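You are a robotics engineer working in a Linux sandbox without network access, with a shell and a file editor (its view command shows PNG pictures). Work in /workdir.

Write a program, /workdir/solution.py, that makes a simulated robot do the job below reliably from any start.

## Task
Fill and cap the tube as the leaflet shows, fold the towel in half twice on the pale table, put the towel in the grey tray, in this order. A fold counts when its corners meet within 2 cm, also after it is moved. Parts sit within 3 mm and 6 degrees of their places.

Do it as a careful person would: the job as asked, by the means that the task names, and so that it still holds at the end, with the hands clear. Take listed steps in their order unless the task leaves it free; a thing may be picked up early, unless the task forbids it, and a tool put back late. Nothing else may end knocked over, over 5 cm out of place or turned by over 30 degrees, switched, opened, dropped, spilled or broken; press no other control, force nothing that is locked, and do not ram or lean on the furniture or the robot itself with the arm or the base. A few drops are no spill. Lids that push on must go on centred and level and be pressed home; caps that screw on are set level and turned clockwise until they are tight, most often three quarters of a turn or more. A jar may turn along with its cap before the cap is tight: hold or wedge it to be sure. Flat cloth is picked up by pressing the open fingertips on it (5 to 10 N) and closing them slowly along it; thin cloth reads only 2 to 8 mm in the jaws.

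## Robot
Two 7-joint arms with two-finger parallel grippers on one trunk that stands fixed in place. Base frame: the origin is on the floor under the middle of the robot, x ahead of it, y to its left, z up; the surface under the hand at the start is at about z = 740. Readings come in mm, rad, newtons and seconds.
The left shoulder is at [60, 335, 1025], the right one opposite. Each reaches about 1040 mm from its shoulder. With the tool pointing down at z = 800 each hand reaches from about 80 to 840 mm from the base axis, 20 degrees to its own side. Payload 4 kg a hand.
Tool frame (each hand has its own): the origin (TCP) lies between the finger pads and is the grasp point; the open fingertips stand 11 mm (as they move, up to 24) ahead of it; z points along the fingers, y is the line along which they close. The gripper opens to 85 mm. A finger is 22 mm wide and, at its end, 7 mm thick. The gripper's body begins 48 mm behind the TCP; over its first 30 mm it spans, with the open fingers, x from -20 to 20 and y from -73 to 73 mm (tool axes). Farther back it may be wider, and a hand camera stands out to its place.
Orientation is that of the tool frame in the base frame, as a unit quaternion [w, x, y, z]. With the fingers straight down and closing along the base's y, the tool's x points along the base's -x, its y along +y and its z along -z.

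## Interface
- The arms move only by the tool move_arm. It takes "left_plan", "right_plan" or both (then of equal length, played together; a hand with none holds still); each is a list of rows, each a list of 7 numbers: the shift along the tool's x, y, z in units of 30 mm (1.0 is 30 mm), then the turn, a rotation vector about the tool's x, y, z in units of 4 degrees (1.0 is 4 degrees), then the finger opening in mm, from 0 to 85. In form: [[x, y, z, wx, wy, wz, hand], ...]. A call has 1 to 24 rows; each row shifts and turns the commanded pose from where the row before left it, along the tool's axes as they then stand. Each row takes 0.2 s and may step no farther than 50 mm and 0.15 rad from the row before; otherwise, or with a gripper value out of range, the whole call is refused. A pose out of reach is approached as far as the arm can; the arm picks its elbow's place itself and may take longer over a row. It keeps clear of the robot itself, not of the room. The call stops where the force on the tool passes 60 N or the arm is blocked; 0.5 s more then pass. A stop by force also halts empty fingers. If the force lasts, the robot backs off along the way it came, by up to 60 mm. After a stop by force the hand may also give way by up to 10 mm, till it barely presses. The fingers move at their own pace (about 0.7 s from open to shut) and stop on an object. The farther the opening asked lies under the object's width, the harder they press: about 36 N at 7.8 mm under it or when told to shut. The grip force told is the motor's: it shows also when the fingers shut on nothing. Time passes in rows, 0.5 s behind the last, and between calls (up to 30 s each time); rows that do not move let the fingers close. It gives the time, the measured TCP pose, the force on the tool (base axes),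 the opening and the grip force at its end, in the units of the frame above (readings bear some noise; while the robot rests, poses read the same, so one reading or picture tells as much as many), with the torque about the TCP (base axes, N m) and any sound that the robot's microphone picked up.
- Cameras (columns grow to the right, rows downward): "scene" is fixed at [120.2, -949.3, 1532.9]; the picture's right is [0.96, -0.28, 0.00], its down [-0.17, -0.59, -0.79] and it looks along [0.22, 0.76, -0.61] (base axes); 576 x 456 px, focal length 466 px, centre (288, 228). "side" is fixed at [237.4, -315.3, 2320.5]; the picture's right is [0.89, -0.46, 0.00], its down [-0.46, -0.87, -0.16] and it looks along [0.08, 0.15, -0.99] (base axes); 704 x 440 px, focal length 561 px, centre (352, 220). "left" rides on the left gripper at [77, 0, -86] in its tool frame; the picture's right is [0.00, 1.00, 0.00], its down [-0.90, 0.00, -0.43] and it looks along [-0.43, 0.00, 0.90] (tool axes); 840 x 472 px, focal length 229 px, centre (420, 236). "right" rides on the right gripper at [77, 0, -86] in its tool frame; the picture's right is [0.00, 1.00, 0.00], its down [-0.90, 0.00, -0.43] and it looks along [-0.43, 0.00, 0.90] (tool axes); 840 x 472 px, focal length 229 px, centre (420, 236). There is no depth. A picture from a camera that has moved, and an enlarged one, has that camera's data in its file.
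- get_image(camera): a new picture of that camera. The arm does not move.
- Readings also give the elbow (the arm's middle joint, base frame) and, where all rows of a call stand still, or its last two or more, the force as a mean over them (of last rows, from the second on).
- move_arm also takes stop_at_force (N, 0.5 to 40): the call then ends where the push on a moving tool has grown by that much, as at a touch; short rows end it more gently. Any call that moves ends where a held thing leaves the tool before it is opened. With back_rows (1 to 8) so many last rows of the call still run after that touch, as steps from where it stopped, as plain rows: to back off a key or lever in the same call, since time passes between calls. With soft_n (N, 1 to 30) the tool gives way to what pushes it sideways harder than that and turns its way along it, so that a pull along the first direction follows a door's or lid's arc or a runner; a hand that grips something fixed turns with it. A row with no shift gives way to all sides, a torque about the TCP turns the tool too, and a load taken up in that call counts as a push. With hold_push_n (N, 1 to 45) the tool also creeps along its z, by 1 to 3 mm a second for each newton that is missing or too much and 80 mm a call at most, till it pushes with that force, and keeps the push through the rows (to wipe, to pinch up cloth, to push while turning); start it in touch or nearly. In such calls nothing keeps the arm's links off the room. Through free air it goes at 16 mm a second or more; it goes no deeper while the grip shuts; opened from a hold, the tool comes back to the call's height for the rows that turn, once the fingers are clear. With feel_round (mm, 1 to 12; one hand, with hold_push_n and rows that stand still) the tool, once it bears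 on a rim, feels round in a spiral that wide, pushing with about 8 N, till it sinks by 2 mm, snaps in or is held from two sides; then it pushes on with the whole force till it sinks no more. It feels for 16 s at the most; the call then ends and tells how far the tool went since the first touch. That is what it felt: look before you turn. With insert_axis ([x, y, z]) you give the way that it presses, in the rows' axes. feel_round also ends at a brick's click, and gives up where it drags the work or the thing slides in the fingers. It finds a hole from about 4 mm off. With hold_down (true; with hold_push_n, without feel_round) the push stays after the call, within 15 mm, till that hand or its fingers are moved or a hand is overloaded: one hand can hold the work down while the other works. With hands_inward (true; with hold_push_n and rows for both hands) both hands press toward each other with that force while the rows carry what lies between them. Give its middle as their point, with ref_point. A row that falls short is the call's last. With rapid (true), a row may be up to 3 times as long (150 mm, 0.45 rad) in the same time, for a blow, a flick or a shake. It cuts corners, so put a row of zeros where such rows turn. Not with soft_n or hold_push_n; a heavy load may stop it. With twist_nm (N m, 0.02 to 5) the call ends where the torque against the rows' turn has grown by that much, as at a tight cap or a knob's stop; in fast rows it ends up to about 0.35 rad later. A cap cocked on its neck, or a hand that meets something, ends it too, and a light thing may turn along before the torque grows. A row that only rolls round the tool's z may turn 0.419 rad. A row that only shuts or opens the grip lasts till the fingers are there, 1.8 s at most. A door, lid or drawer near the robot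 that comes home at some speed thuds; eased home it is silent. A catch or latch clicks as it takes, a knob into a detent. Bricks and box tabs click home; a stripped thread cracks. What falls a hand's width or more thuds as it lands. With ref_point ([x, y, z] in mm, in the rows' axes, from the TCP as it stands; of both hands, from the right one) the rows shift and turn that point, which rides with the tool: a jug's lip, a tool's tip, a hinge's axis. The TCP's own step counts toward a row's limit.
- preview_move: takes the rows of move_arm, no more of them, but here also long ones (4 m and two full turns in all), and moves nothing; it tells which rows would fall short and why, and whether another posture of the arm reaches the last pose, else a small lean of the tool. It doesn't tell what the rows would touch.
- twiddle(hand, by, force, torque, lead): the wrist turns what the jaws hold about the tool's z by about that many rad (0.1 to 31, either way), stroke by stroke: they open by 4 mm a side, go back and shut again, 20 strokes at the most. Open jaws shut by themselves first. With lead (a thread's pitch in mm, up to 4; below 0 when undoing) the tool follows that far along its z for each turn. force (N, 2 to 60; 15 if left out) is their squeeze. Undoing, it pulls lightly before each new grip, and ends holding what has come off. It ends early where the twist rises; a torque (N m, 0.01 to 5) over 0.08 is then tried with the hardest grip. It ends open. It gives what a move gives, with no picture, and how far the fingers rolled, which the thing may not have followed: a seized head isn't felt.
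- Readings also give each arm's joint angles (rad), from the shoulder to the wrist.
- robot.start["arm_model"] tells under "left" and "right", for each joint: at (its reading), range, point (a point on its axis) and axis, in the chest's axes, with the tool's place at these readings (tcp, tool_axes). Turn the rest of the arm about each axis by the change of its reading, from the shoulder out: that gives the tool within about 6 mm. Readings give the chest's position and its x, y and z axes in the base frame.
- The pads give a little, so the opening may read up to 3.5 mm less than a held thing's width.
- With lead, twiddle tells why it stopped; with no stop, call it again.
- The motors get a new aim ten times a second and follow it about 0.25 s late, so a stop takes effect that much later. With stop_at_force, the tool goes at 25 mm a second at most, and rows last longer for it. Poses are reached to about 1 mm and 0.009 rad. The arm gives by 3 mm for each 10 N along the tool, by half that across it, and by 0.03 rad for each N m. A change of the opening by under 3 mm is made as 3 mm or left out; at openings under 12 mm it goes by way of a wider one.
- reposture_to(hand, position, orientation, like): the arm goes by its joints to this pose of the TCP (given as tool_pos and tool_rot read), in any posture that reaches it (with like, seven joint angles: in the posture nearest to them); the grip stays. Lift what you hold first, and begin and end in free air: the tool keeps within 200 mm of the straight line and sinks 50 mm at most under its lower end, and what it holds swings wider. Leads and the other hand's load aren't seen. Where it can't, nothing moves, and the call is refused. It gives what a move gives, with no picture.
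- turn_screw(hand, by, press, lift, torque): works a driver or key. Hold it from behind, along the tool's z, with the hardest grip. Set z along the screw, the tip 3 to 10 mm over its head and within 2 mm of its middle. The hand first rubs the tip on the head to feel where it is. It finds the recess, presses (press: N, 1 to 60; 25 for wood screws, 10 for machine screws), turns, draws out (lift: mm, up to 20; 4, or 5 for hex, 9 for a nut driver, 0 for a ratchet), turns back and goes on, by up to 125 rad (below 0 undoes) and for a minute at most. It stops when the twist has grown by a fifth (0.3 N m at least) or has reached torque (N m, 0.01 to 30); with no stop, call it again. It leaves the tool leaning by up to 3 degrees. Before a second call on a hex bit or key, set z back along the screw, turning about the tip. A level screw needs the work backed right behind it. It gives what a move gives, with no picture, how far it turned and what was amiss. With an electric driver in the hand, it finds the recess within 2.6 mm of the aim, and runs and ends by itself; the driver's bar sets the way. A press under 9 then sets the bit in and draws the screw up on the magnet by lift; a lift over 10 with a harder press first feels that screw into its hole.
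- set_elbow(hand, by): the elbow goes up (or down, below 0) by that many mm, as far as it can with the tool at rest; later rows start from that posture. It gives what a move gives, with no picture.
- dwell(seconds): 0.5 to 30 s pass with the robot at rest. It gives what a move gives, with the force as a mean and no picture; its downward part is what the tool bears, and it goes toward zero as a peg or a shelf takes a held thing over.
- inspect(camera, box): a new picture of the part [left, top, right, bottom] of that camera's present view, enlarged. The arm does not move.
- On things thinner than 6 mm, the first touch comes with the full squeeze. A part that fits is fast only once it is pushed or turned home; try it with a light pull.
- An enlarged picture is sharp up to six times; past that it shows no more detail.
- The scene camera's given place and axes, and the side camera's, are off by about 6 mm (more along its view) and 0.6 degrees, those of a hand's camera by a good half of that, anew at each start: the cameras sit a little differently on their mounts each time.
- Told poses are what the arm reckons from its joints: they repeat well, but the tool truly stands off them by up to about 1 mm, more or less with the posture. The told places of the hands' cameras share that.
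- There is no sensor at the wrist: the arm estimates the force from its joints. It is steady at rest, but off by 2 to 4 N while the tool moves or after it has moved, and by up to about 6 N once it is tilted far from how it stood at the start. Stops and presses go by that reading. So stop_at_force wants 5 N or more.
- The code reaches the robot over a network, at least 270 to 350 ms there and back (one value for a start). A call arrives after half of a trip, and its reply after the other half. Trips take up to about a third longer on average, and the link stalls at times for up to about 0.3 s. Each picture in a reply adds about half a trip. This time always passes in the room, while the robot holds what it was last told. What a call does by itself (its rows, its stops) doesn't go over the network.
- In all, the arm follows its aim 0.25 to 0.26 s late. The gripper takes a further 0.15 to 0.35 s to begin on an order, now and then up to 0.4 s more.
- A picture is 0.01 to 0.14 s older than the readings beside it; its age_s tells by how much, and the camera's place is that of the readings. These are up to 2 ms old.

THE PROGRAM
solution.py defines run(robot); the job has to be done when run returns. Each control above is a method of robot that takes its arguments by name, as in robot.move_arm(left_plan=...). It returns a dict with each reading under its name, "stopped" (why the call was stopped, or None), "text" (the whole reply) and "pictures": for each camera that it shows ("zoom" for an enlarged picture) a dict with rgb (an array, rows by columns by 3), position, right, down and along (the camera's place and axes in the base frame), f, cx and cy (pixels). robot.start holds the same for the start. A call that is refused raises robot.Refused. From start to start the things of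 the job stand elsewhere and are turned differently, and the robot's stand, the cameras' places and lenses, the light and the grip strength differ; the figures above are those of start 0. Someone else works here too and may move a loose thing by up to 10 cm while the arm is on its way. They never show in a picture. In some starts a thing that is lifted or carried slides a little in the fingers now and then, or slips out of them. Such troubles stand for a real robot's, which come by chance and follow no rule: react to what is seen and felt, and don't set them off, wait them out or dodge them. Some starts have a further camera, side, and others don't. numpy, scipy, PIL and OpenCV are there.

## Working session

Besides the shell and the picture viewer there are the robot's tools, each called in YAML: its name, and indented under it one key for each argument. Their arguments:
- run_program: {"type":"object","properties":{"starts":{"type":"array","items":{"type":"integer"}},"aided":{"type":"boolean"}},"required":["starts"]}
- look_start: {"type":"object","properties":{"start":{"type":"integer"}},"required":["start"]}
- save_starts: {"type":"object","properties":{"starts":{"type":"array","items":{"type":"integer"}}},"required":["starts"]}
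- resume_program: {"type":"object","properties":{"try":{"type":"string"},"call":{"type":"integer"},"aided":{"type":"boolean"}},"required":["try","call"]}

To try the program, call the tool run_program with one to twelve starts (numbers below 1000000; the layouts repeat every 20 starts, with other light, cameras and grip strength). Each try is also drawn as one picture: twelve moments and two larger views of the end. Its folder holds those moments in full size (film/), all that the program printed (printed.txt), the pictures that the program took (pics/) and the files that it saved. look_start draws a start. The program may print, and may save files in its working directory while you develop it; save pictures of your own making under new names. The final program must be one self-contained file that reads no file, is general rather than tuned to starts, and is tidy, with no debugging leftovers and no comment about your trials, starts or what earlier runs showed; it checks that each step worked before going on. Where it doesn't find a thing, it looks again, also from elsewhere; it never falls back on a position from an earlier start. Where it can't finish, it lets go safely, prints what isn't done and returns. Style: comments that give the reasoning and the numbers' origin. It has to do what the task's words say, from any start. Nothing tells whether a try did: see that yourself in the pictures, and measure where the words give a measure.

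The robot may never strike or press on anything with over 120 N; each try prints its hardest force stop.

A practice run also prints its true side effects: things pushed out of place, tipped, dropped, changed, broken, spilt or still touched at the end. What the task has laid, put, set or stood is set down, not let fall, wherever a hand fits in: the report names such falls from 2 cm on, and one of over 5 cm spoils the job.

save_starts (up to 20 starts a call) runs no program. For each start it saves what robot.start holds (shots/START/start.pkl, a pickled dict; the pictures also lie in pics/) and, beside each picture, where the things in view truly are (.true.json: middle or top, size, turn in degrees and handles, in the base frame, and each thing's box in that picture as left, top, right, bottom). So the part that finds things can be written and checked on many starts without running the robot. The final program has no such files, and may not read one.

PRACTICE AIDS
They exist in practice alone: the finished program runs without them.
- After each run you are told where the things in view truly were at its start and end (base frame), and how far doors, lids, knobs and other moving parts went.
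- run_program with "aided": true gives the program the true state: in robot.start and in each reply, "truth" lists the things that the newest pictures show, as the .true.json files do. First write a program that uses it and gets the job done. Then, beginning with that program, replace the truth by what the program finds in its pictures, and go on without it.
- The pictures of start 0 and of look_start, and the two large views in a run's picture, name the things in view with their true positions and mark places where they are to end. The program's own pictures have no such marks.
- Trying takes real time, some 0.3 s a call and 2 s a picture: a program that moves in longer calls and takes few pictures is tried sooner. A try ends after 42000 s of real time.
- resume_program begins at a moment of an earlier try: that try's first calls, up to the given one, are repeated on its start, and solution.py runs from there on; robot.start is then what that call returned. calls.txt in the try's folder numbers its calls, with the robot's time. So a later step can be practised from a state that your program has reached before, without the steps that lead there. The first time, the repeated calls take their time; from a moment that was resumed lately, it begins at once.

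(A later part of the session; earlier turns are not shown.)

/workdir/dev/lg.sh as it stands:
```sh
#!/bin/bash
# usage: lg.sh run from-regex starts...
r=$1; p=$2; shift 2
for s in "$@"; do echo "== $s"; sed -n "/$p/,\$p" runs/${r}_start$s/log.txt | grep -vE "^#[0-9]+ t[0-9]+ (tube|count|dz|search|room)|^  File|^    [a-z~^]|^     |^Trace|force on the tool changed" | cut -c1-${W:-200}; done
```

```bash
cd /workdir; W=200 dev/lg.sh 037 '@landed' 71 88 74 75 77 78 80 81 82 | grep -vE 'AHEAD|@hanging|@landed' | cut -c1-175 | sed 's/ | l 400,2[56][0-9],30[0-9] w[0-9.]*\/0//'
```

```text
== 71
#77 t169 @down | 348,-230,10 358,30,27 312,33,0 310,-239,2 | l 358,29,15 w4.3/42 r 349,-217,16 w2.7/42
#79 t173 @FOLD1 | 362,-230,25 380,33,26 312,33,0 311,-239,2
#85 t184 corners [543.5  41.2] [314.3  42.2] [ 310.4 -240.4] [ 534.4 -245.3] sides [229.2 282.6 224.  286.7] box [290.8 229.2] fill 96.3 creases 1701 1580
<run_path>.Amiss: the towel does not lie folded edge on edge
== 88
#77 t190 @down | 339,85,12 357,-183,15 317,-200,0 293,77,0 | l 340,73,15 w2.8/30 r 355,-167,15 w4.0/43
#79 t194 @FOLD1 | 352,86,33 379,-185,12 317,-200,0 298,79,0
#85 t206 corners [510.5  92.7] [299.4  77.1] [ 318.3 -195.2] [ 539.2 -178.3] sides [211.7 272.9 221.5 272.5] box [282.7 223.6] fill 93.9 creases 968 877
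<run_path>.Amiss: the towel does not lie folded edge on edge
== 74
#88 t194 @down | 301,55,14 302,-215,13 261,-230,0 259,46,0 | l 301,43,15 w2.7/43 r 301,-202,15 w3.9/44
#90 t198 @FOLD1 | 261,54,6 259,-216,10 261,-230,0 258,47,0
#96 t211 corners [483.6  52.6] [255.8  49.5] [ 255.4 -230.5] [ 488.6 -229.5] sides [227.9 280.  233.2 282.1] box [285.9 234.3] fill 96.2 creases 0 0
#100 t221 @edge [ 259.2 -230.2] [ 486.2 -227.8] | 261,54,6 259,-216,10 261,-230,0 258,47,0
#104 t238 @pinched left right | 260,32,5 263,-215,33 265,-214,3 257,25,0 | l 278,-215,3 w6.3/27 r 466,-210,3 w10.8/39
#105 t240 @lifted left right | 266,30,5 261,-214,59 263,-213,30 263,23,0 | l 277,-214,30 w6.3/26 r 466,-210,34 w9.6/35
#108 t242 @edge [263.6  24.2] [489.4  27.6] | 266,30,5 260,-128,135 263,-130,106 263,23,0
#111 t246 @edge [263.2  22.4] [489.4  25.6] | 266,30,5 267,-74,97 269,-76,67 263,23,0
#112 t249 @down | 268,33,5 266,-27,59 269,-29,30 265,25,0 | l 282,-27,29 w6.3/26 r 470,-25,29 w9.6/34
#114 t253 @FOLD2 | 268,33,5 267,30,11 268,14,23 264,25,0 MAX 19
#117 t262 corners [490.1  20.8] [266.8  32.2] [ 260.4 -113.3] [ 483.6 -114.6] sides [223.6 145.6 223.2 135.6] box [228.8 144.6] fill 94.8 creases 243 95
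#124 t276 @pinched right | 273,29,19 275,27,31 282,11,46 276,32,4 | r 288,10,-3 w8.4/43
#129 t293 @down | 274,28,25 276,27,37 283,10,53 276,30,6 | l 402,258,304 w70.8/0 r 289,9,4 w8.4/44
#132 t299 @MOVED taco | 271,26,2 268,27,10 267,12,25 284,28,0 MAX 23
#134 t302 corners [456.6 -19.8] [267.4  30.5] [240.4 -78.2] [ 473.7 -146.7] sides [195.8 112.  243.2 128. ] box [236.9 131.7] fill 82.6 creases 0 0
#141 t318 @pinched right | 307,23,0 302,19,4 308,2,7 317,21,0 | r 314,-24,12 w21.6/41
#142 t320 @lifted right | 308,22,29 299,18,35 306,1,37 313,20,27 | r 312,-25,42 w19.2/40
#145 t331 @down | 309,23,6 301,19,11 307,2,14 315,21,4 | l 402,258,304 w70.8/0 r 311,-24,19 w19.2/40
#148 t337 @MOVED ridge | 285,29,2 263,29,9 262,14,21 282,22,0 MAX 27
#150 t339 corners [462.5   1.8] [274.2  34. ] [230.6 -84.5] [ 440.7 -141.7] sides [191.  126.3 217.8 145.1] box [222.2 142.6] fill 88.2 creases 150 0
#157 t356 @pinched right | 279,33,5 274,28,9 275,11,17 269,26,0 | r 275,-13,6 w15.6/43
#158 t358 @lifted right | 277,31,36 272,26,39 273,10,47 276,21,12 | r 273,-14,37 w15.3/41
#161 t369 @down | 278,33,13 273,27,17 276,10,25 267,27,0 | l 402,258,303 w70.8/0 r 277,-14,14 w14.7/39
#164 t374 @MOVED lean | 270,35,1 241,35,0 236,20,17 260,29,0 MAX 37
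#166 t377 corners [440.5   6.5] [252.1  40.9] [190.7 -80.3] [ 420.2 -138.7] sides [191.5 135.8 236.8 146.6] box [236.  149.1] fill 86.0 creases 97 6
#173 t394 @pinched right | 267,40,4 254,39,28 255,21,35 260,32,0 | r 412,-60,8 w11.7/43
#174 t395 @lifted right | 270,38,3 264,37,25 265,19,35 261,30,0 | r 414,-63,38 w10.8/40
#177 t407 @down | 252,27,0 250,31,5 250,16,11 273,-34,-1 | l 402,258,304 w70.8/0 r 410,-62,19 w10.5/40
#180 t413 @MOVED far | 252,27,0 250,31,5 250,16,11 273,-34,0 MAX 69
#182 t416 corners [469.   -1.4] [250.9  34.2] [ 223.8 -127.4] [ 452.3 -134.5] sides [221.  163.9 228.6 134.2] box [228.5 159. ] fill 91.8 creases 0 0
#189 t441 @pinched right | 255,25,0 253,28,5 254,15,12 271,-33,-1 | r 283,-3,10 w0.0/1
#190 t442 @lifted right | 251,28,0 249,32,5 247,18,11 270,-34,-1 | r 282,-3,45 w0.0/1
#194 t459 @pinched right | 256,27,0 254,31,5 255,18,12 267,-31,-1 | r 283,-5,11 w0.3/1
#195 t460 @lifted right | 248,34,0 244,40,5 241,27,11 265,-31,0 | r 282,-5,45 w0.3/0
#200 t476 @tail <210,-114 a95 r228/84 C> <441,-125 a95 r115/159 C> <461,10 a79 r96/112 C> <240,38 a103 r148/142 C> | 248,34,0 244,40,5 241,27,11 265,-31,0
== 75
#75 t175 @down | 349,9,11 350,-262,13 304,-277,0 306,-1,3 | l 346,-5,15 w4.0/35 r 349,-250,16 w4.0/35
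#77 t179 @FOLD1 | 310,9,15 307,-263,12 304,-277,0 306,-1,0
#83 t190 corners [529.7   3.2] [306.   11.2] [ 305.8 -277.8] [ 531.2 -275.8] sides [223.9 289.  225.4 279. ] box [288.7 227. ] fill 97.0 creases 0 0
#87 t201 @edge [ 303.2 -277.4] [ 531.4 -274.6] | 310,9,15 307,-263,12 304,-277,0 306,-1,0
#93 t227 @pinched left right | 309,-14,12 309,-261,32 307,-262,3 306,-23,0 | l 321,-262,5 w6.9/22 r 512,-257,1 w13.2/35
#94 t228 @lifted left right | 309,-16,12 308,-259,59 305,-260,30 305,-25,0 | l 320,-260,32 w6.9/22 r 510,-257,33 w12.9/34
#97 t231 @edge [303.6  -8.5] [532.5 -14.3] | 309,-16,12 309,-176,134 306,-179,105 305,-25,0
#100 t235 @edge [303.1 -10.9] [532.1 -15. ] | 309,-16,12 306,-105,94 303,-108,65 306,-25,0
#101 t239 @down | 310,-11,8 308,-61,56 305,-64,28 307,-20,0 | l 320,-62,29 w6.9/22 r 509,-65,30 w12.9/34
#103 t242 @FOLD2 | 309,-11,5 310,-8,11 305,-24,23 306,-20,0 MAX 17
#106 t252 corners [530.8 -23.7] [307.2  -9.7] [ 301.6 -155.3] [ 525.4 -154.7] sides [224.  145.8 223.8 131.1] box [228.9 144.7] fill 93.5 creases 386 44
#113 t268 @pinched right | 315,-16,22 317,-11,21 313,-21,19 317,-17,6 | r 329,-32,-2 w10.9/35
#118 t284 @down | 315,-18,29 316,-13,28 313,-23,26 317,-19,13 | l 401,259,303 w70.0/0 r 329,-34,5 w10.9/36
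#121 t291 @MOVED taco | 312,-17,12 316,-11,15 302,-28,18 318,-28,0 MAX 22
#123 t293 corners [515.1 -41.3] [316.5 -23.7] [ 295.6 -118.1] [ 520.6 -184.1] sides [199.4  96.6 234.4 142.9] box [231.6 138.3] fill 82.5 creases 0 0
#130 t310 @pinched right | 348,-36,0 339,-25,0 332,-43,3 361,-39,-1 | r 366,-65,11 w25.7/33
#131 t312 @lifted right | 350,-36,20 349,-23,20 334,-39,27 360,-40,25 | r 363,-66,41 w23.1/32
#134 t323 @down | 356,-37,0 356,-24,0 335,-40,4 362,-44,-1 | l 401,259,303 w70.0/0 r 363,-67,19 w23.1/32
#137 t328 @MOVED ridge | 328,-21,0 320,-15,0 302,-32,1 347,-42,0 MAX 46
#139 t330 corners [508.2 -25.7] [324.8 -15.4] [ 287.1 -121.9] [ 516.6 -172.1] sides [183.7 113.  234.9 146.6] box [229.4 140.7] fill 83.5 creases 0 0
#146 t347 @pinched right | 332,-15,10 325,-14,16 329,-35,14 318,-31,0 | r 328,-54,10 w14.9/36
#147 t348 @lifted right | 330,-18,40 324,-17,44 326,-38,43 317,-32,28 | r 325,-57,38 w13.5/32
#150 t359 @down | 332,-16,13 325,-15,23 329,-36,20 319,-29,2 | l 401,259,303 w70.0/0 r 330,-55,14 w13.2/30
#153 t366 @MOVED lean | 308,-13,3 294,-14,0 284,-34,0 316,-21,1 MAX 35
#155 t368 corners [485.1 -19.7] [305.2 -12.6] [ 270.2 -125.8] [ 504.6 -164.2] sides [180.1 118.5 237.5 145.8] box [235.3 143.7] fill 81.7 creases 7 0
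#162 t385 @pinched right | 335,-1,4 321,0,5 309,-23,4 341,-8,0 | r 480,-88,10 w12.9/31
#163 t387 @lifted right | 335,-1,3 321,-1,4 309,-23,5 341,-9,0 | r 478,-90,40 w11.9/28
#166 t398 @down | 315,-23,0 301,-22,2 300,-30,9 327,-69,0 | l 401,259,303 w70.0/0 r 475,-90,20 w11.6/27
#169 t404 @MOVED far | 315,-23,0 301,-22,1 300,-30,9 327,-69,0 MAX 54
#171 t406 corners [524.9 -25.2] [304.3 -20.8] [ 294.2 -172.4] [ 525.1 -161.6] sides [220.6 151.9 231.2 136.4] box [230. 153.] fill 93.1 creases 0 0
#179 t433 @pinched right | 317,-22,0 304,-20,3 305,-28,12 326,-66,-2 | r 342,-54,10 w0.0/28
#180 t434 @lifted right | 315,-21,0 302,-19,1 299,-28,9 325,-66,-1 | r 340,-55,42 w0.0/28
#185 t450 @pinched right | 321,-28,0 309,-27,5 314,-34,20 325,-67,-2 | r 341,-56,9 w0.0/29
#186 t451 @lifted right | 311,-18,0 299,-16,3 292,-20,8 323,-65,0 | r 340,-56,42 w0.0/28
#191 t466 @tail <293,-163 a96 r239/8> <513,-156 a94 r163/161 C> <517,-11 a79 r135/166 C> <287,-16 a94 r105/233 C> | 311,-18,0 299,-16,3 292,-20,8 323,-65,0
== 77
#78 t188 @down | 349,115,13 351,-154,13 306,-172,0 301,107,0 | l 348,99,15 w4.1/39 r 350,-141,15 w4.1/40
#80 t191 @FOLD1 | 308,115,13 307,-155,11 307,-172,0 301,107,0
#86 t203 corners [525.2 111.6] [303.3 117. ] [ 306.8 -168.9] [ 531.1 -163.4] sides [222.  285.9 224.4 275. ] box [286. 226.] fill 96.4 creases 0 0
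#90 t213 @edge [ 309.4 -170. ] [ 532.  -163.4] | 308,115,13 307,-155,11 307,-172,0 301,107,0
#93 t224 @pinched left right | 309,93,13 310,-152,29 309,-155,2 302,84,0 | l 328,-154,1 w8.1/25 r 512,-147,1 w12.6/34
#94 t226 @lifted left right | 307,89,12 310,-151,58 308,-153,31 300,80,0 | l 328,-152,31 w6.7/20 r 511,-147,31 w11.1/29
#97 t228 @edge [304.5  97. ] [528.1  92.2] | 307,89,12 306,-67,134 305,-72,107 300,80,0
#100 t232 @edge [303.9  95.3] [528.6  92.1] | 307,89,12 303,1,94 301,-4,68 300,80,0
#101 t236 @down | 308,91,13 303,48,56 301,43,30 300,82,0 | l 320,45,29 w6.7/21 r 505,42,29 w11.1/29
#103 t239 @FOLD2 | 306,91,6 302,92,11 300,82,23 300,82,0 MAX 11
#106 t248 corners [522.8  88.4] [300.6  91.2] [301.4 -51.3] [524.1 -43.1] sides [222.2 142.5 222.9 131.4] box [225.5 141.4] fill 94.8 creases 240 36
#113 t264 @pinched right | 305,88,30 304,86,35 328,78,67 306,78,3 | r 323,39,5 w17.8/32
#114 t266 @lifted right | 305,87,54 302,86,59 325,76,93 306,76,29 | r 320,36,32 w13.7/39
#117 t278 @down | 306,87,37 304,85,43 334,76,74 304,75,13 | l 401,260,303 w70.7/0 r 323,36,15 w13.3/38
#120 t284 @MOVED lean | 277,92,5 271,89,10 272,81,18 269,82,0 MAX 13
#122 t287 corners [493.4  90. ] [273.4  88. ] [273.5 -50.2] [496.5 -43. ] sides [220.  138.2 223.2 133. ] box [224.3 138.6] fill 96.5 creases 0 0
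#129 t306 @pinched right | 286,92,20 273,85,30 273,80,25 283,92,0 | r 295,67,-3 w13.3/39
#134 t323 @down | 287,92,29 274,85,40 274,80,34 284,91,9 | l 401,260,303 w70.7/0 r 296,67,7 w13.3/40
#137 t329 @MOVED taco | 281,96,13 274,94,17 267,84,23 281,82,0 MAX 18
#139 t332 corners [474.8  71.8] [277.2  84.2] [261.5 -17.6] [487.8 -64.8] sides [198.  103.  231.2 137.1] box [230.7 134. ] fill 84.2 creases 0 0
#146 t350 @pinched right | 313,90,2 306,85,2 302,74,5 319,77,-1 | r 329,42,10 w23.7/38
#147 t352 @lifted right | 314,88,25 307,85,26 303,73,30 321,73,19 | r 326,40,38 w21.1/37
#150 t362 @down | 313,89,5 306,87,6 302,74,10 322,74,0 | l 401,260,303 w70.7/0 r 325,41,19 w21.1/36
#153 t368 @MOVED ridge | 297,96,4 289,94,4 283,83,13 301,87,0 MAX 19
#155 t370 corners [466.6  71.8] [312.8  91.8] [255.8  -2.8] [457.1 -77.9] sides [155.2 110.4 214.9 150. ] box [216.2 141.6] fill 79.7 creases 86 47
#162 t386 @pinched right | 303,102,2 295,102,5 294,95,17 305,90,0 | r 445,4,5 w15.2/39
#163 t387 @lifted right | 315,109,2 306,110,6 305,103,16 315,97,0 | r 445,1,34 w14.4/39
#166 t397 @down | 357,75,0 300,103,0 294,98,6 370,8,-1 | l 401,260,303 w70.7/0 r 444,3,20 w14.1/38
#169 t403 @MOVED far | 357,75,0 300,103,0 294,98,6 369,8,-1 MAX 117
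#171 t406 corners [506.   53.8] [307.  101.6] [240.1 -34.1] [472.9 -83.3] sides [204.6 151.3 238.  141. ] box [235.  152.8] fill 89.2 creases 251 141
#178 t425 @pinched right | 358,75,-1 309,104,5 307,98,14 367,11,-1 | r 335,60,9 w0.0/32
#179 t426 @lifted right | 355,79,0 301,109,2 298,104,8 367,11,0 | r 335,59,42 w0.0/32
#183 t440 @pinched right | 358,77,-1 309,105,7 314,90,23 362,19,-1 | r 334,60,10 w3.7/40
#184 t441 @lifted right | 360,80,0 303,113,3 315,89,21 362,19,0 | r 334,60,43 w3.7/39
#189 t456 @tail <291,-560 a70 r61/435> <336,-554 a117 r383/56> <507,-226 a126 r175/131> <377,-60 a68 r333/8> | 371,-96,0 439,-203,0 432,-309,212 407,-224,29
== 78
#117 t284 @down | 345,26,13 343,-240,13 305,-256,0 308,20,0 | l 345,14,15 w3.6/32 r 343,-228,15 w3.6/32
#119 t288 @FOLD1 | 312,30,12 307,-240,15 305,-256,0 307,21,0
   #123 left hand out of reach, approached as far as the arm can: row 1
#126 t301 corners [529.4  23.3] [303.8  26.3] [ 306.2 -255.2] [ 532.4 -255.2] sides [225.7 281.5 226.2 278.5] box [287.2 229.5] fill 95.9 creases 0 0
#130 t310 @edge [ 304.8 -254. ] [ 532. -254.] | 312,30,12 307,-240,15 305,-256,0 307,21,0
#133 t320 @pinched left right | 309,8,11 309,-237,30 309,-239,0 305,0,0 | l 323,-238,1 w7.2/26 r 513,-236,1 w12.4/30
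#134 t321 @lifted left right | 309,6,11 308,-236,58 308,-237,29 305,-3,0 | l 322,-237,29 w6.8/24 r 511,-237,30 w12.0/29
#137 t324 @edge [305.8   8.9] [531.7   8.4] | 309,6,10 309,-152,135 308,-156,105 305,-3,0
#140 t328 @edge [305.1   7.8] [531.1   6.9] | 309,6,10 311,-88,96 310,-92,67 305,-3,0
#141 t331 @down | 310,8,10 309,-41,59 309,-44,30 306,-1,0 | l 323,-42,30 w6.8/24 r 512,-43,28 w12.4/29
#143 t335 @FOLD2 | 308,8,4 310,10,10 308,-3,23 306,-1,0 MAX 13
#146 t344 corners [ 5.317e+02 -1.000e-01] [306.3   8.7] [ 302.1 -136.2] [ 527.3 -132.5] sides [225.6 145.  225.3 132.5] box [228.9 144.2] fill 94.1 creases 394 30
#153 t357 @pinched right | 314,5,12 315,3,22 319,-6,42 315,-1,1 | r 328,-13,-3 w8.8/33
#158 t373 @down | 313,1,25 314,2,32 322,-9,51 314,-2,7 | l 402,259,304 w70.0/0 r 327,-14,7 w8.0/31
#161 t379 @MOVED taco | 321,7,9 317,8,26 312,-10,33 319,-6,0 MAX 19
#163 t382 corners [512.7 -14.5] [313.    6.1] [ 294.7 -111.2] [ 526.  -157.6] sides [200.8 118.7 236.  143.8] box [231.9 142.5] fill 85.8 creases 0 0
#170 t396 @pinched right | 358,32,4 361,33,10 354,14,20 357,20,0 | r 503,-82,9 w8.8/32
#171 t397 @lifted right | 357,31,5 360,32,10 353,13,20 357,20,0 | r 503,-84,39 w8.0/30
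#174 t409 @down | 373,-34,3 361,-13,0 348,7,10 373,-153,0 | l 402,259,304 w70.0/0 r 501,-83,21 w8.0/30
#177 t415 @MOVED far | 368,-34,0 344,-10,0 329,8,11 367,-154,0 MAX 166
#179 t417 corners [541.3 -31. ] [332.5  10.7] [ 294.1 -176.2] [ 518.3 -156.4] sides [212.9 190.8 225.1 127.4] box [221.3 189. ] fill 82.3 creases 0 0
#186 t431 @pinched right | 366,-33,0 343,-9,-1 329,9,15 367,-154,0 | r 366,-26,13 w0.0/26
#187 t432 @lifted right | 366,-33,0 343,-9,0 327,10,10 367,-154,0 | r 367,-26,47 w0.0/26
#191 t440 @pinched right | 353,-17,-1 330,7,0 315,24,13 356,-140,0 | r 367,-26,11 w0.0/26
#192 t441 @lifted right | 352,-18,0 330,7,0 314,24,11 356,-141,0 | r 366,-26,45 w0.0/26
#197 t456 @tail <274,-163 a76 r242/203 C> <507,-133 a112 r134/188> <535,-16 a85 r238/108 C> <308,33 a83 r110/239 C> | 352,-18,0 330,7,0 314,24,11 356,-141,0
== 80
#77 t175 @down | 348,63,12 345,-203,12 301,-216,0 299,60,0 | l 346,53,16 w4.4/28 r 344,-190,15 w3.6/28
#79 t178 @FOLD1 | 360,66,19 363,-204,13 300,-215,0 299,61,0
#85 t190 corners [526.7  63.8] [301.6  65.1] [ 302.4 -211.2] [ 522.6 -217.2] sides [225.1 276.3 220.3 281. ] box [286.6 225.8] fill 95.8 creases 654 597
#89 t200 @edge [ 299.  -213.3] [ 519.1 -215.1] | 360,66,19 363,-204,13 300,-215,0 299,61,0
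#93 t217 @pinched left right | 361,51,20 366,-211,30 304,-197,1 302,43,0 | l 318,-199,1 w4.4/28 r 499,-196,1 w13.2/28
#94 t218 @lifted left right | 363,49,20 365,-192,64 302,-195,29 303,43,0 | l 317,-196,29 w4.4/29 r 498,-198,33 w12.4/25
#97 t221 @edge [304.2  53.5] [530.4  46.8] | 308,48,9 431,-59,11 303,-114,106 303,43,0
#100 t224 @edge [305.9  54.1] [531.9  44.8] | 308,48,8 417,-14,15 304,-46,66 303,43,0
#101 t228 @down | 308,48,9 418,-5,11 308,3,28 303,44,0 | l 322,3,28 w4.4/28 r 503,-4,29 w12.8/26
#103 t233 @FOLD2 | 308,48,8 419,-5,10 310,37,12 303,44,0 MAX 126
#106 t241 corners [526.5  40.5] [312.7  51.4] [296.5 -85.2] [521.3 -91.8] sides [214.1 137.6 224.8 132.4] box [226.5 139.3] fill 93.4 creases 458 56
#113 t256 @pinched right | 306,53,20 409,-5,10 315,43,27 314,57,2 | r 333,29,3 w10.4/27
#118 t272 @down | 306,54,24 415,-8,29 315,43,32 326,59,0 | l 399,260,303 w70.0/0 r 333,30,8 w10.4/26
#121 t277 @MOVED taco | 301,48,22 417,-6,30 305,38,30 318,46,3 MAX 128
#123 t280 corners [504.3  35.7] [329.1  42.8] [332.8 -64.7] [520.7 -99.5] sides [175.4 107.6 191.1 136.2] box [222.7 128.7] fill 78.8 creases 0 0
#130 t293 @pinched right | 299,48,26 414,-3,19 314,36,32 317,52,2 | r 361,2,23 w0.0/23
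   #131 stopped in row 2 (right hand): the held thing left the tool; the commanded pose is now the measured one
#131 t295 @lifted right | 296,50,10 415,-2,25 299,38,15 315,46,1 | r 360,2,55 w0.0/23
#135 t303 @pinched right | 305,47,30 412,0,17 325,33,36 319,52,3 | r 360,5,22 w7.2/22
#136 t304 @lifted right | 302,60,13 413,2,21 338,41,55 319,50,2 | r 360,4,56 w5.2/15
#141 t319 @tail <293,-608 a56 r60/101> <334,-601 a85 r8/38> <351,-571 a100 r73/8> <356,-561 a65 r316/77> <474,-171 a125 r86/176> <404,-132 a90 r138/88 C> <346,-253 a135 r8/139
== 81
#100 t222 @down | 347,45,12 350,-217,16 308,-241,0 299,36,0 | l 346,30,15 w4.0/43 r 349,-211,15 w4.0/43
#102 t226 @FOLD1 | 304,43,15 315,-224,14 308,-242,0 299,36,0
#108 t239 corners [524.7  41.8] [303.5  45.2] [ 313.  -237.4] [ 532.9 -232.8] sides [221.2 282.7 219.9 274.8] box [285.6 222. ] fill 96.8 creases 0 0
#112 t249 @edge [ 310.3 -239.9] [ 533.9 -231.7] | 304,43,15 315,-224,14 308,-242,0 299,36,0
#116 t266 @pinched left right | 303,19,13 317,-227,32 311,-226,3 299,12,0 | l 329,-226,3 w6.0/43 r 514,-213,1 w12.0/40
#117 t267 @lifted left right | 303,19,13 316,-224,57 310,-224,28 299,12,0 | l 328,-223,28 w6.0/43 r 512,-214,31 w11.2/36
#120 t270 @edge [304.6  24.9] [528.6  26.4] | 303,19,13 312,-139,136 307,-141,107 299,12,0
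#123 t275 @edge [303.6  21.8] [527.2  27. ] | 303,19,13 311,-74,96 305,-76,67 299,12,0
#124 t278 @down | 305,21,14 312,-28,58 306,-30,30 299,15,0 | l 323,-27,29 w6.0/43 r 507,-24,29 w11.2/37
#126 t282 @FOLD2 | 303,21,8 311,29,7 304,12,22 299,15,0 MAX 18
#129 t290 corners [528.1  17.7] [309.   27.6] [ 301.7 -116.8] [ 526.2 -110.6] sides [219.3 144.6 224.6 128.3] box [225.3 143.2] fill 93.3 creases 96 0
#136 t306 @pinched right | 306,10,32 326,25,55 324,7,68 316,10,6 | r 329,-27,8 w14.4/43
#137 t308 @lifted right | 304,12,54 322,24,78 317,6,91 313,9,31 | r 324,-29,33 w13.7/40
#140 t319 @down | 306,11,39 331,24,59 326,5,73 311,8,13 r 327,-30,15 w13.3/38
#143 t325 @MOVED lean | 277,17,5 281,24,6 285,13,19 271,7,0 MAX 20
#145 t327 corners [497.3  19.8] [287.5  24.4] [ 276.5 -111.4] [ 498.7 -115.6] sides [209.9 136.3 222.2 135.4] box [221.  139.9] fill 95.0 creases 721 507
#152 t342 @pinched right | 282,17,25 292,24,42 295,11,47 284,19,1 | r 309,3,1 w12.7/41
#157 t358 @down | 282,17,29 293,23,46 295,10,51 283,11,3 r 309,2,6 w12.3/40
#160 t364 @MOVED taco | 276,22,9 280,29,13 276,13,23 281,12,0 MAX 17
#162 t368 corners [470.9  -5.8] [291.5  22.1] [263.4 -89.2] [ 492.4 -133.5] sides [181.6 114.8 233.3 129.6] box [228.8 136.2] fill 80.6 creases 0 0
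#169 t384 @pinched right | 314,19,6 310,23,11 308,1,22 316,9,-1 | r 337,-27,12 w24.1/43
#170 t385 @lifted right | 315,17,27 312,22,33 307,5,36 322,10,17 | r 335,-28,40 w22.4/35
#173 t395 @down | 315,17,6 312,22,12 307,4,14 320,10,0 r 334,-29,19 w22.4/35
#176 t402 @MOVED ridge | 299,24,9 289,28,9 279,10,16 312,14,0 MAX 33
#178 t404 corners [465.9  21.8] [305.8  23.7] [251.8 -94.3] [ 476.7 -117.5] sides [160.1 129.7 226.  139.7] box [217.2 139. ] fill 83.4 creases 71 29
#185 t422 @pinched right | 293,25,0 285,28,3 281,12,13 299,2,0 | r 454,-46,10 w11.6/41
#186 t423 @lifted right | 296,25,0 290,29,4 286,14,17 300,3,0 | r 455,-47,38 w8.5/43
#189 t435 @down | 301,38,1 291,40,12 284,28,18 404,-27,0 r 452,-46,20 w8.5/44
#192 t441 @MOVED far | 298,37,1 287,39,17 280,27,21 403,-27,0 MAX 134
#194 t443 corners [505.6  16.7] [286.3  37.9] [ 277.1 -105.8] [ 491.7 -117. ] sides [220.3 143.9 214.9 134.4] box [222.7 155.7] fill 87.5 creases 0 0
#202 t466 @pinched right | 298,28,3 294,32,10 289,22,12 399,-23,0 | r 320,0,12 w0.0/30
#203 t467 @lifted right | 294,34,0 287,38,11 281,28,17 399,-23,0 | r 319,0,41 w0.0/30
#207 t477 @pinched right | 306,19,-1 301,23,3 295,12,2 394,-17,0 | r 320,0,9 w4.0/43
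#208 t479 @lifted right | 296,41,0 286,41,21 301,9,21 394,-18,0 | r 318,-1,41 w3.6/43
#213 t495 @tail <316,-620 a30 r8/191> <444,-430 a343 r8/65> <493,-233 a119 r115/146> <408,-161 a89 r148/116 C> <326,-287 a130 r113/148> <354,-371 a61 r22/116> | 406,-160,0 347
== 82
#81 t198 @down | 338,24,14 342,-249,14 297,-258,0 300,18,0 | l 338,11,16 w2.9/44 r 340,-229,15 w4.1/44
#83 t202 @FOLD1 | 303,24,12 297,-244,15 297,-258,0 297,19,0
#89 t213 corners [515.8  18.9] [293.   16.1] [ 296.1 -258.1] [ 521.5 -254.9] sides [222.8 274.3 225.5 273.8] box [279.1 228. ] fill 96.0 creases 0 0
#93 t223 @edge [ 299.6 -257.9] [ 521.6 -255.4] | 303,24,12 297,-244,15 297,-258,0 297,19,0
#96 t233 @pinched left right | 296,1,11 300,-243,34 300,-243,1 292,-4,0 | l 318,-244,2 w6.4/31 r 502,-237,3 w11.3/40
#97 t235 @lifted left right | 303,-1,11 299,-242,63 300,-241,31 298,-6,0 | l 317,-242,31 w6.4/30 r 500,-238,35 w9.6/33
#100 t238 @edge [300.6  -6.2] [519.5  -8.3] | 303,-1,11 298,-156,138 299,-159,106 298,-6,0
#103 t242 @edge [301.4  -5.5] [520.5  -9.6] | 303,-1,11 299,-103,100 300,-106,68 298,-6,0
#104 t245 @down | 304,1,11 300,-54,61 301,-57,29 299,-4,0 | l 319,-55,29 w6.4/30 r 502,-60,29 w9.6/34
#106 t248 @FOLD2 | 303,1,5 300,2,11 301,-15,23 299,-4,0 MAX 17
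#109 t257 corners [518.4 -13. ] [299.4  -2.4] [ 294.2 -141.3] [ 515.5 -144.2] sides [219.3 139.  221.3 131.2] box [223.8 139. ] fill 95.8 creases 337 169
#116 t272 @pinched right | 304,-4,19 309,-2,20 304,-11,16 306,-5,6 | r 321,-24,-3 w11.9/43
#121 t289 @down | 303,-3,27 308,-1,28 303,-10,25 305,-4,14 r 320,-23,6 w11.9/42
#124 t294 @MOVED taco | 302,-2,11 307,2,14 292,-14,17 311,-9,0 MAX 22
#126 t297 corners [501. -27.] [313.1  -2.1] [ 292.4 -106.3] [ 505.9 -171.3] sides [189.6 106.2 223.2 144.4] box [226.2 137.1] fill 82.4 creases 9 0
#133 t311 @pinched right | 345,-7,0 351,-1,4 333,-16,17 352,-11,-1 | r 361,-50,13 w21.2/42
#134 t312 @lifted right | 355,-9,18 354,-4,26 335,-14,30 360,-12,15 | r 359,-51,42 w20.0/38
#137 t322 @down | 349,-7,0 350,-3,7 334,-15,10 369,-14,-2 r 360,-51,19 w20.3/38
#140 t330 @MOVED ridge | 323,-4,2 325,0,9 305,-15,9 368,-18,0 MAX 63
#142 t332 corners [486.9  -4.6] [316.4 -10.4] [ 289.3 -117.7] [ 509.3 -151.3] sides [170.5 110.7 222.5 148.4] box [218.1 140.2] fill 82.3 creases 243 125
#149 t346 @pinched right | 313,-10,0 314,-5,5 304,-17,12 366,-18,-1 | r 349,-49,19 w0.0/35
   #150 stopped in row 2 (right hand): the held thing left the tool; the commanded pose is now the measured one
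#150 t348 @lifted right | 308,-10,0 307,-3,5 289,-20,7 367,-20,0 | r 349,-49,52 w0.0/35
#155 t363 @pinched right | 312,-12,0 310,-6,5 315,-18,15 365,-17,0 | r 349,-47,20 w4.9/43
#156 t364 @lifted right | 306,-15,0 316,-12,11 320,-18,52 366,-22,0 | r 348,-48,53 w4.9/43
#161 t380 @tail <232,-654 a74 r103/110 C> <329,-632 a122 r354/104> <447,-355 a69 r72/82> <327,-359 a155 r103/8> | 342,-326,52 432,-356,196 428,-361,234 345,-355,39
```

```bash
cd /workdir; ls; ls src dev; wc -l src/*
```

```text
__pycache__
dev
pics
runs
shots
solution.py
src
start0
view
dev:
base.py
base0.py
build.sh
calls.py
cc.py
cloth0.py
crop.py
e2.py
e3.py
e4.py
fake.py
g_towel_017.py
g_towel_v031.py
g_towel_v032.py
g_towel_v036.py
joints.py
jr.py
kin.py
lanes.py
lg.sh
mkres.py
mont.py
pv.py
q1.py
q10.py
q11.py
q12.py
q13.py
q14.py
q15.py
q2.py
q3.py
q4.py
q5.py
q6.py
q7.py
q8.py
q9.py
res.py
showlog.py
t0.py
t1.py
tails17.py
tv.py
vis.py
x14.py
x15.py
x18.py
x19.py
x20.py
x21.py
x22.py
x32.py
x33.py
x34.py
x36.py
x37.py
xbase.py

src:
a_geom.py
b_view.py
c_parts.py
d_arms.py
e_tube.py
f_cloth.py
g_towel.py
zdev.py
  105 src/a_geom.py
  165 src/b_view.py
  225 src/c_parts.py
  136 src/d_arms.py
  492 src/e_tube.py
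  143 src/f_cloth.py
  502 src/g_towel.py
   68 src/zdev.py
 1836 total
```

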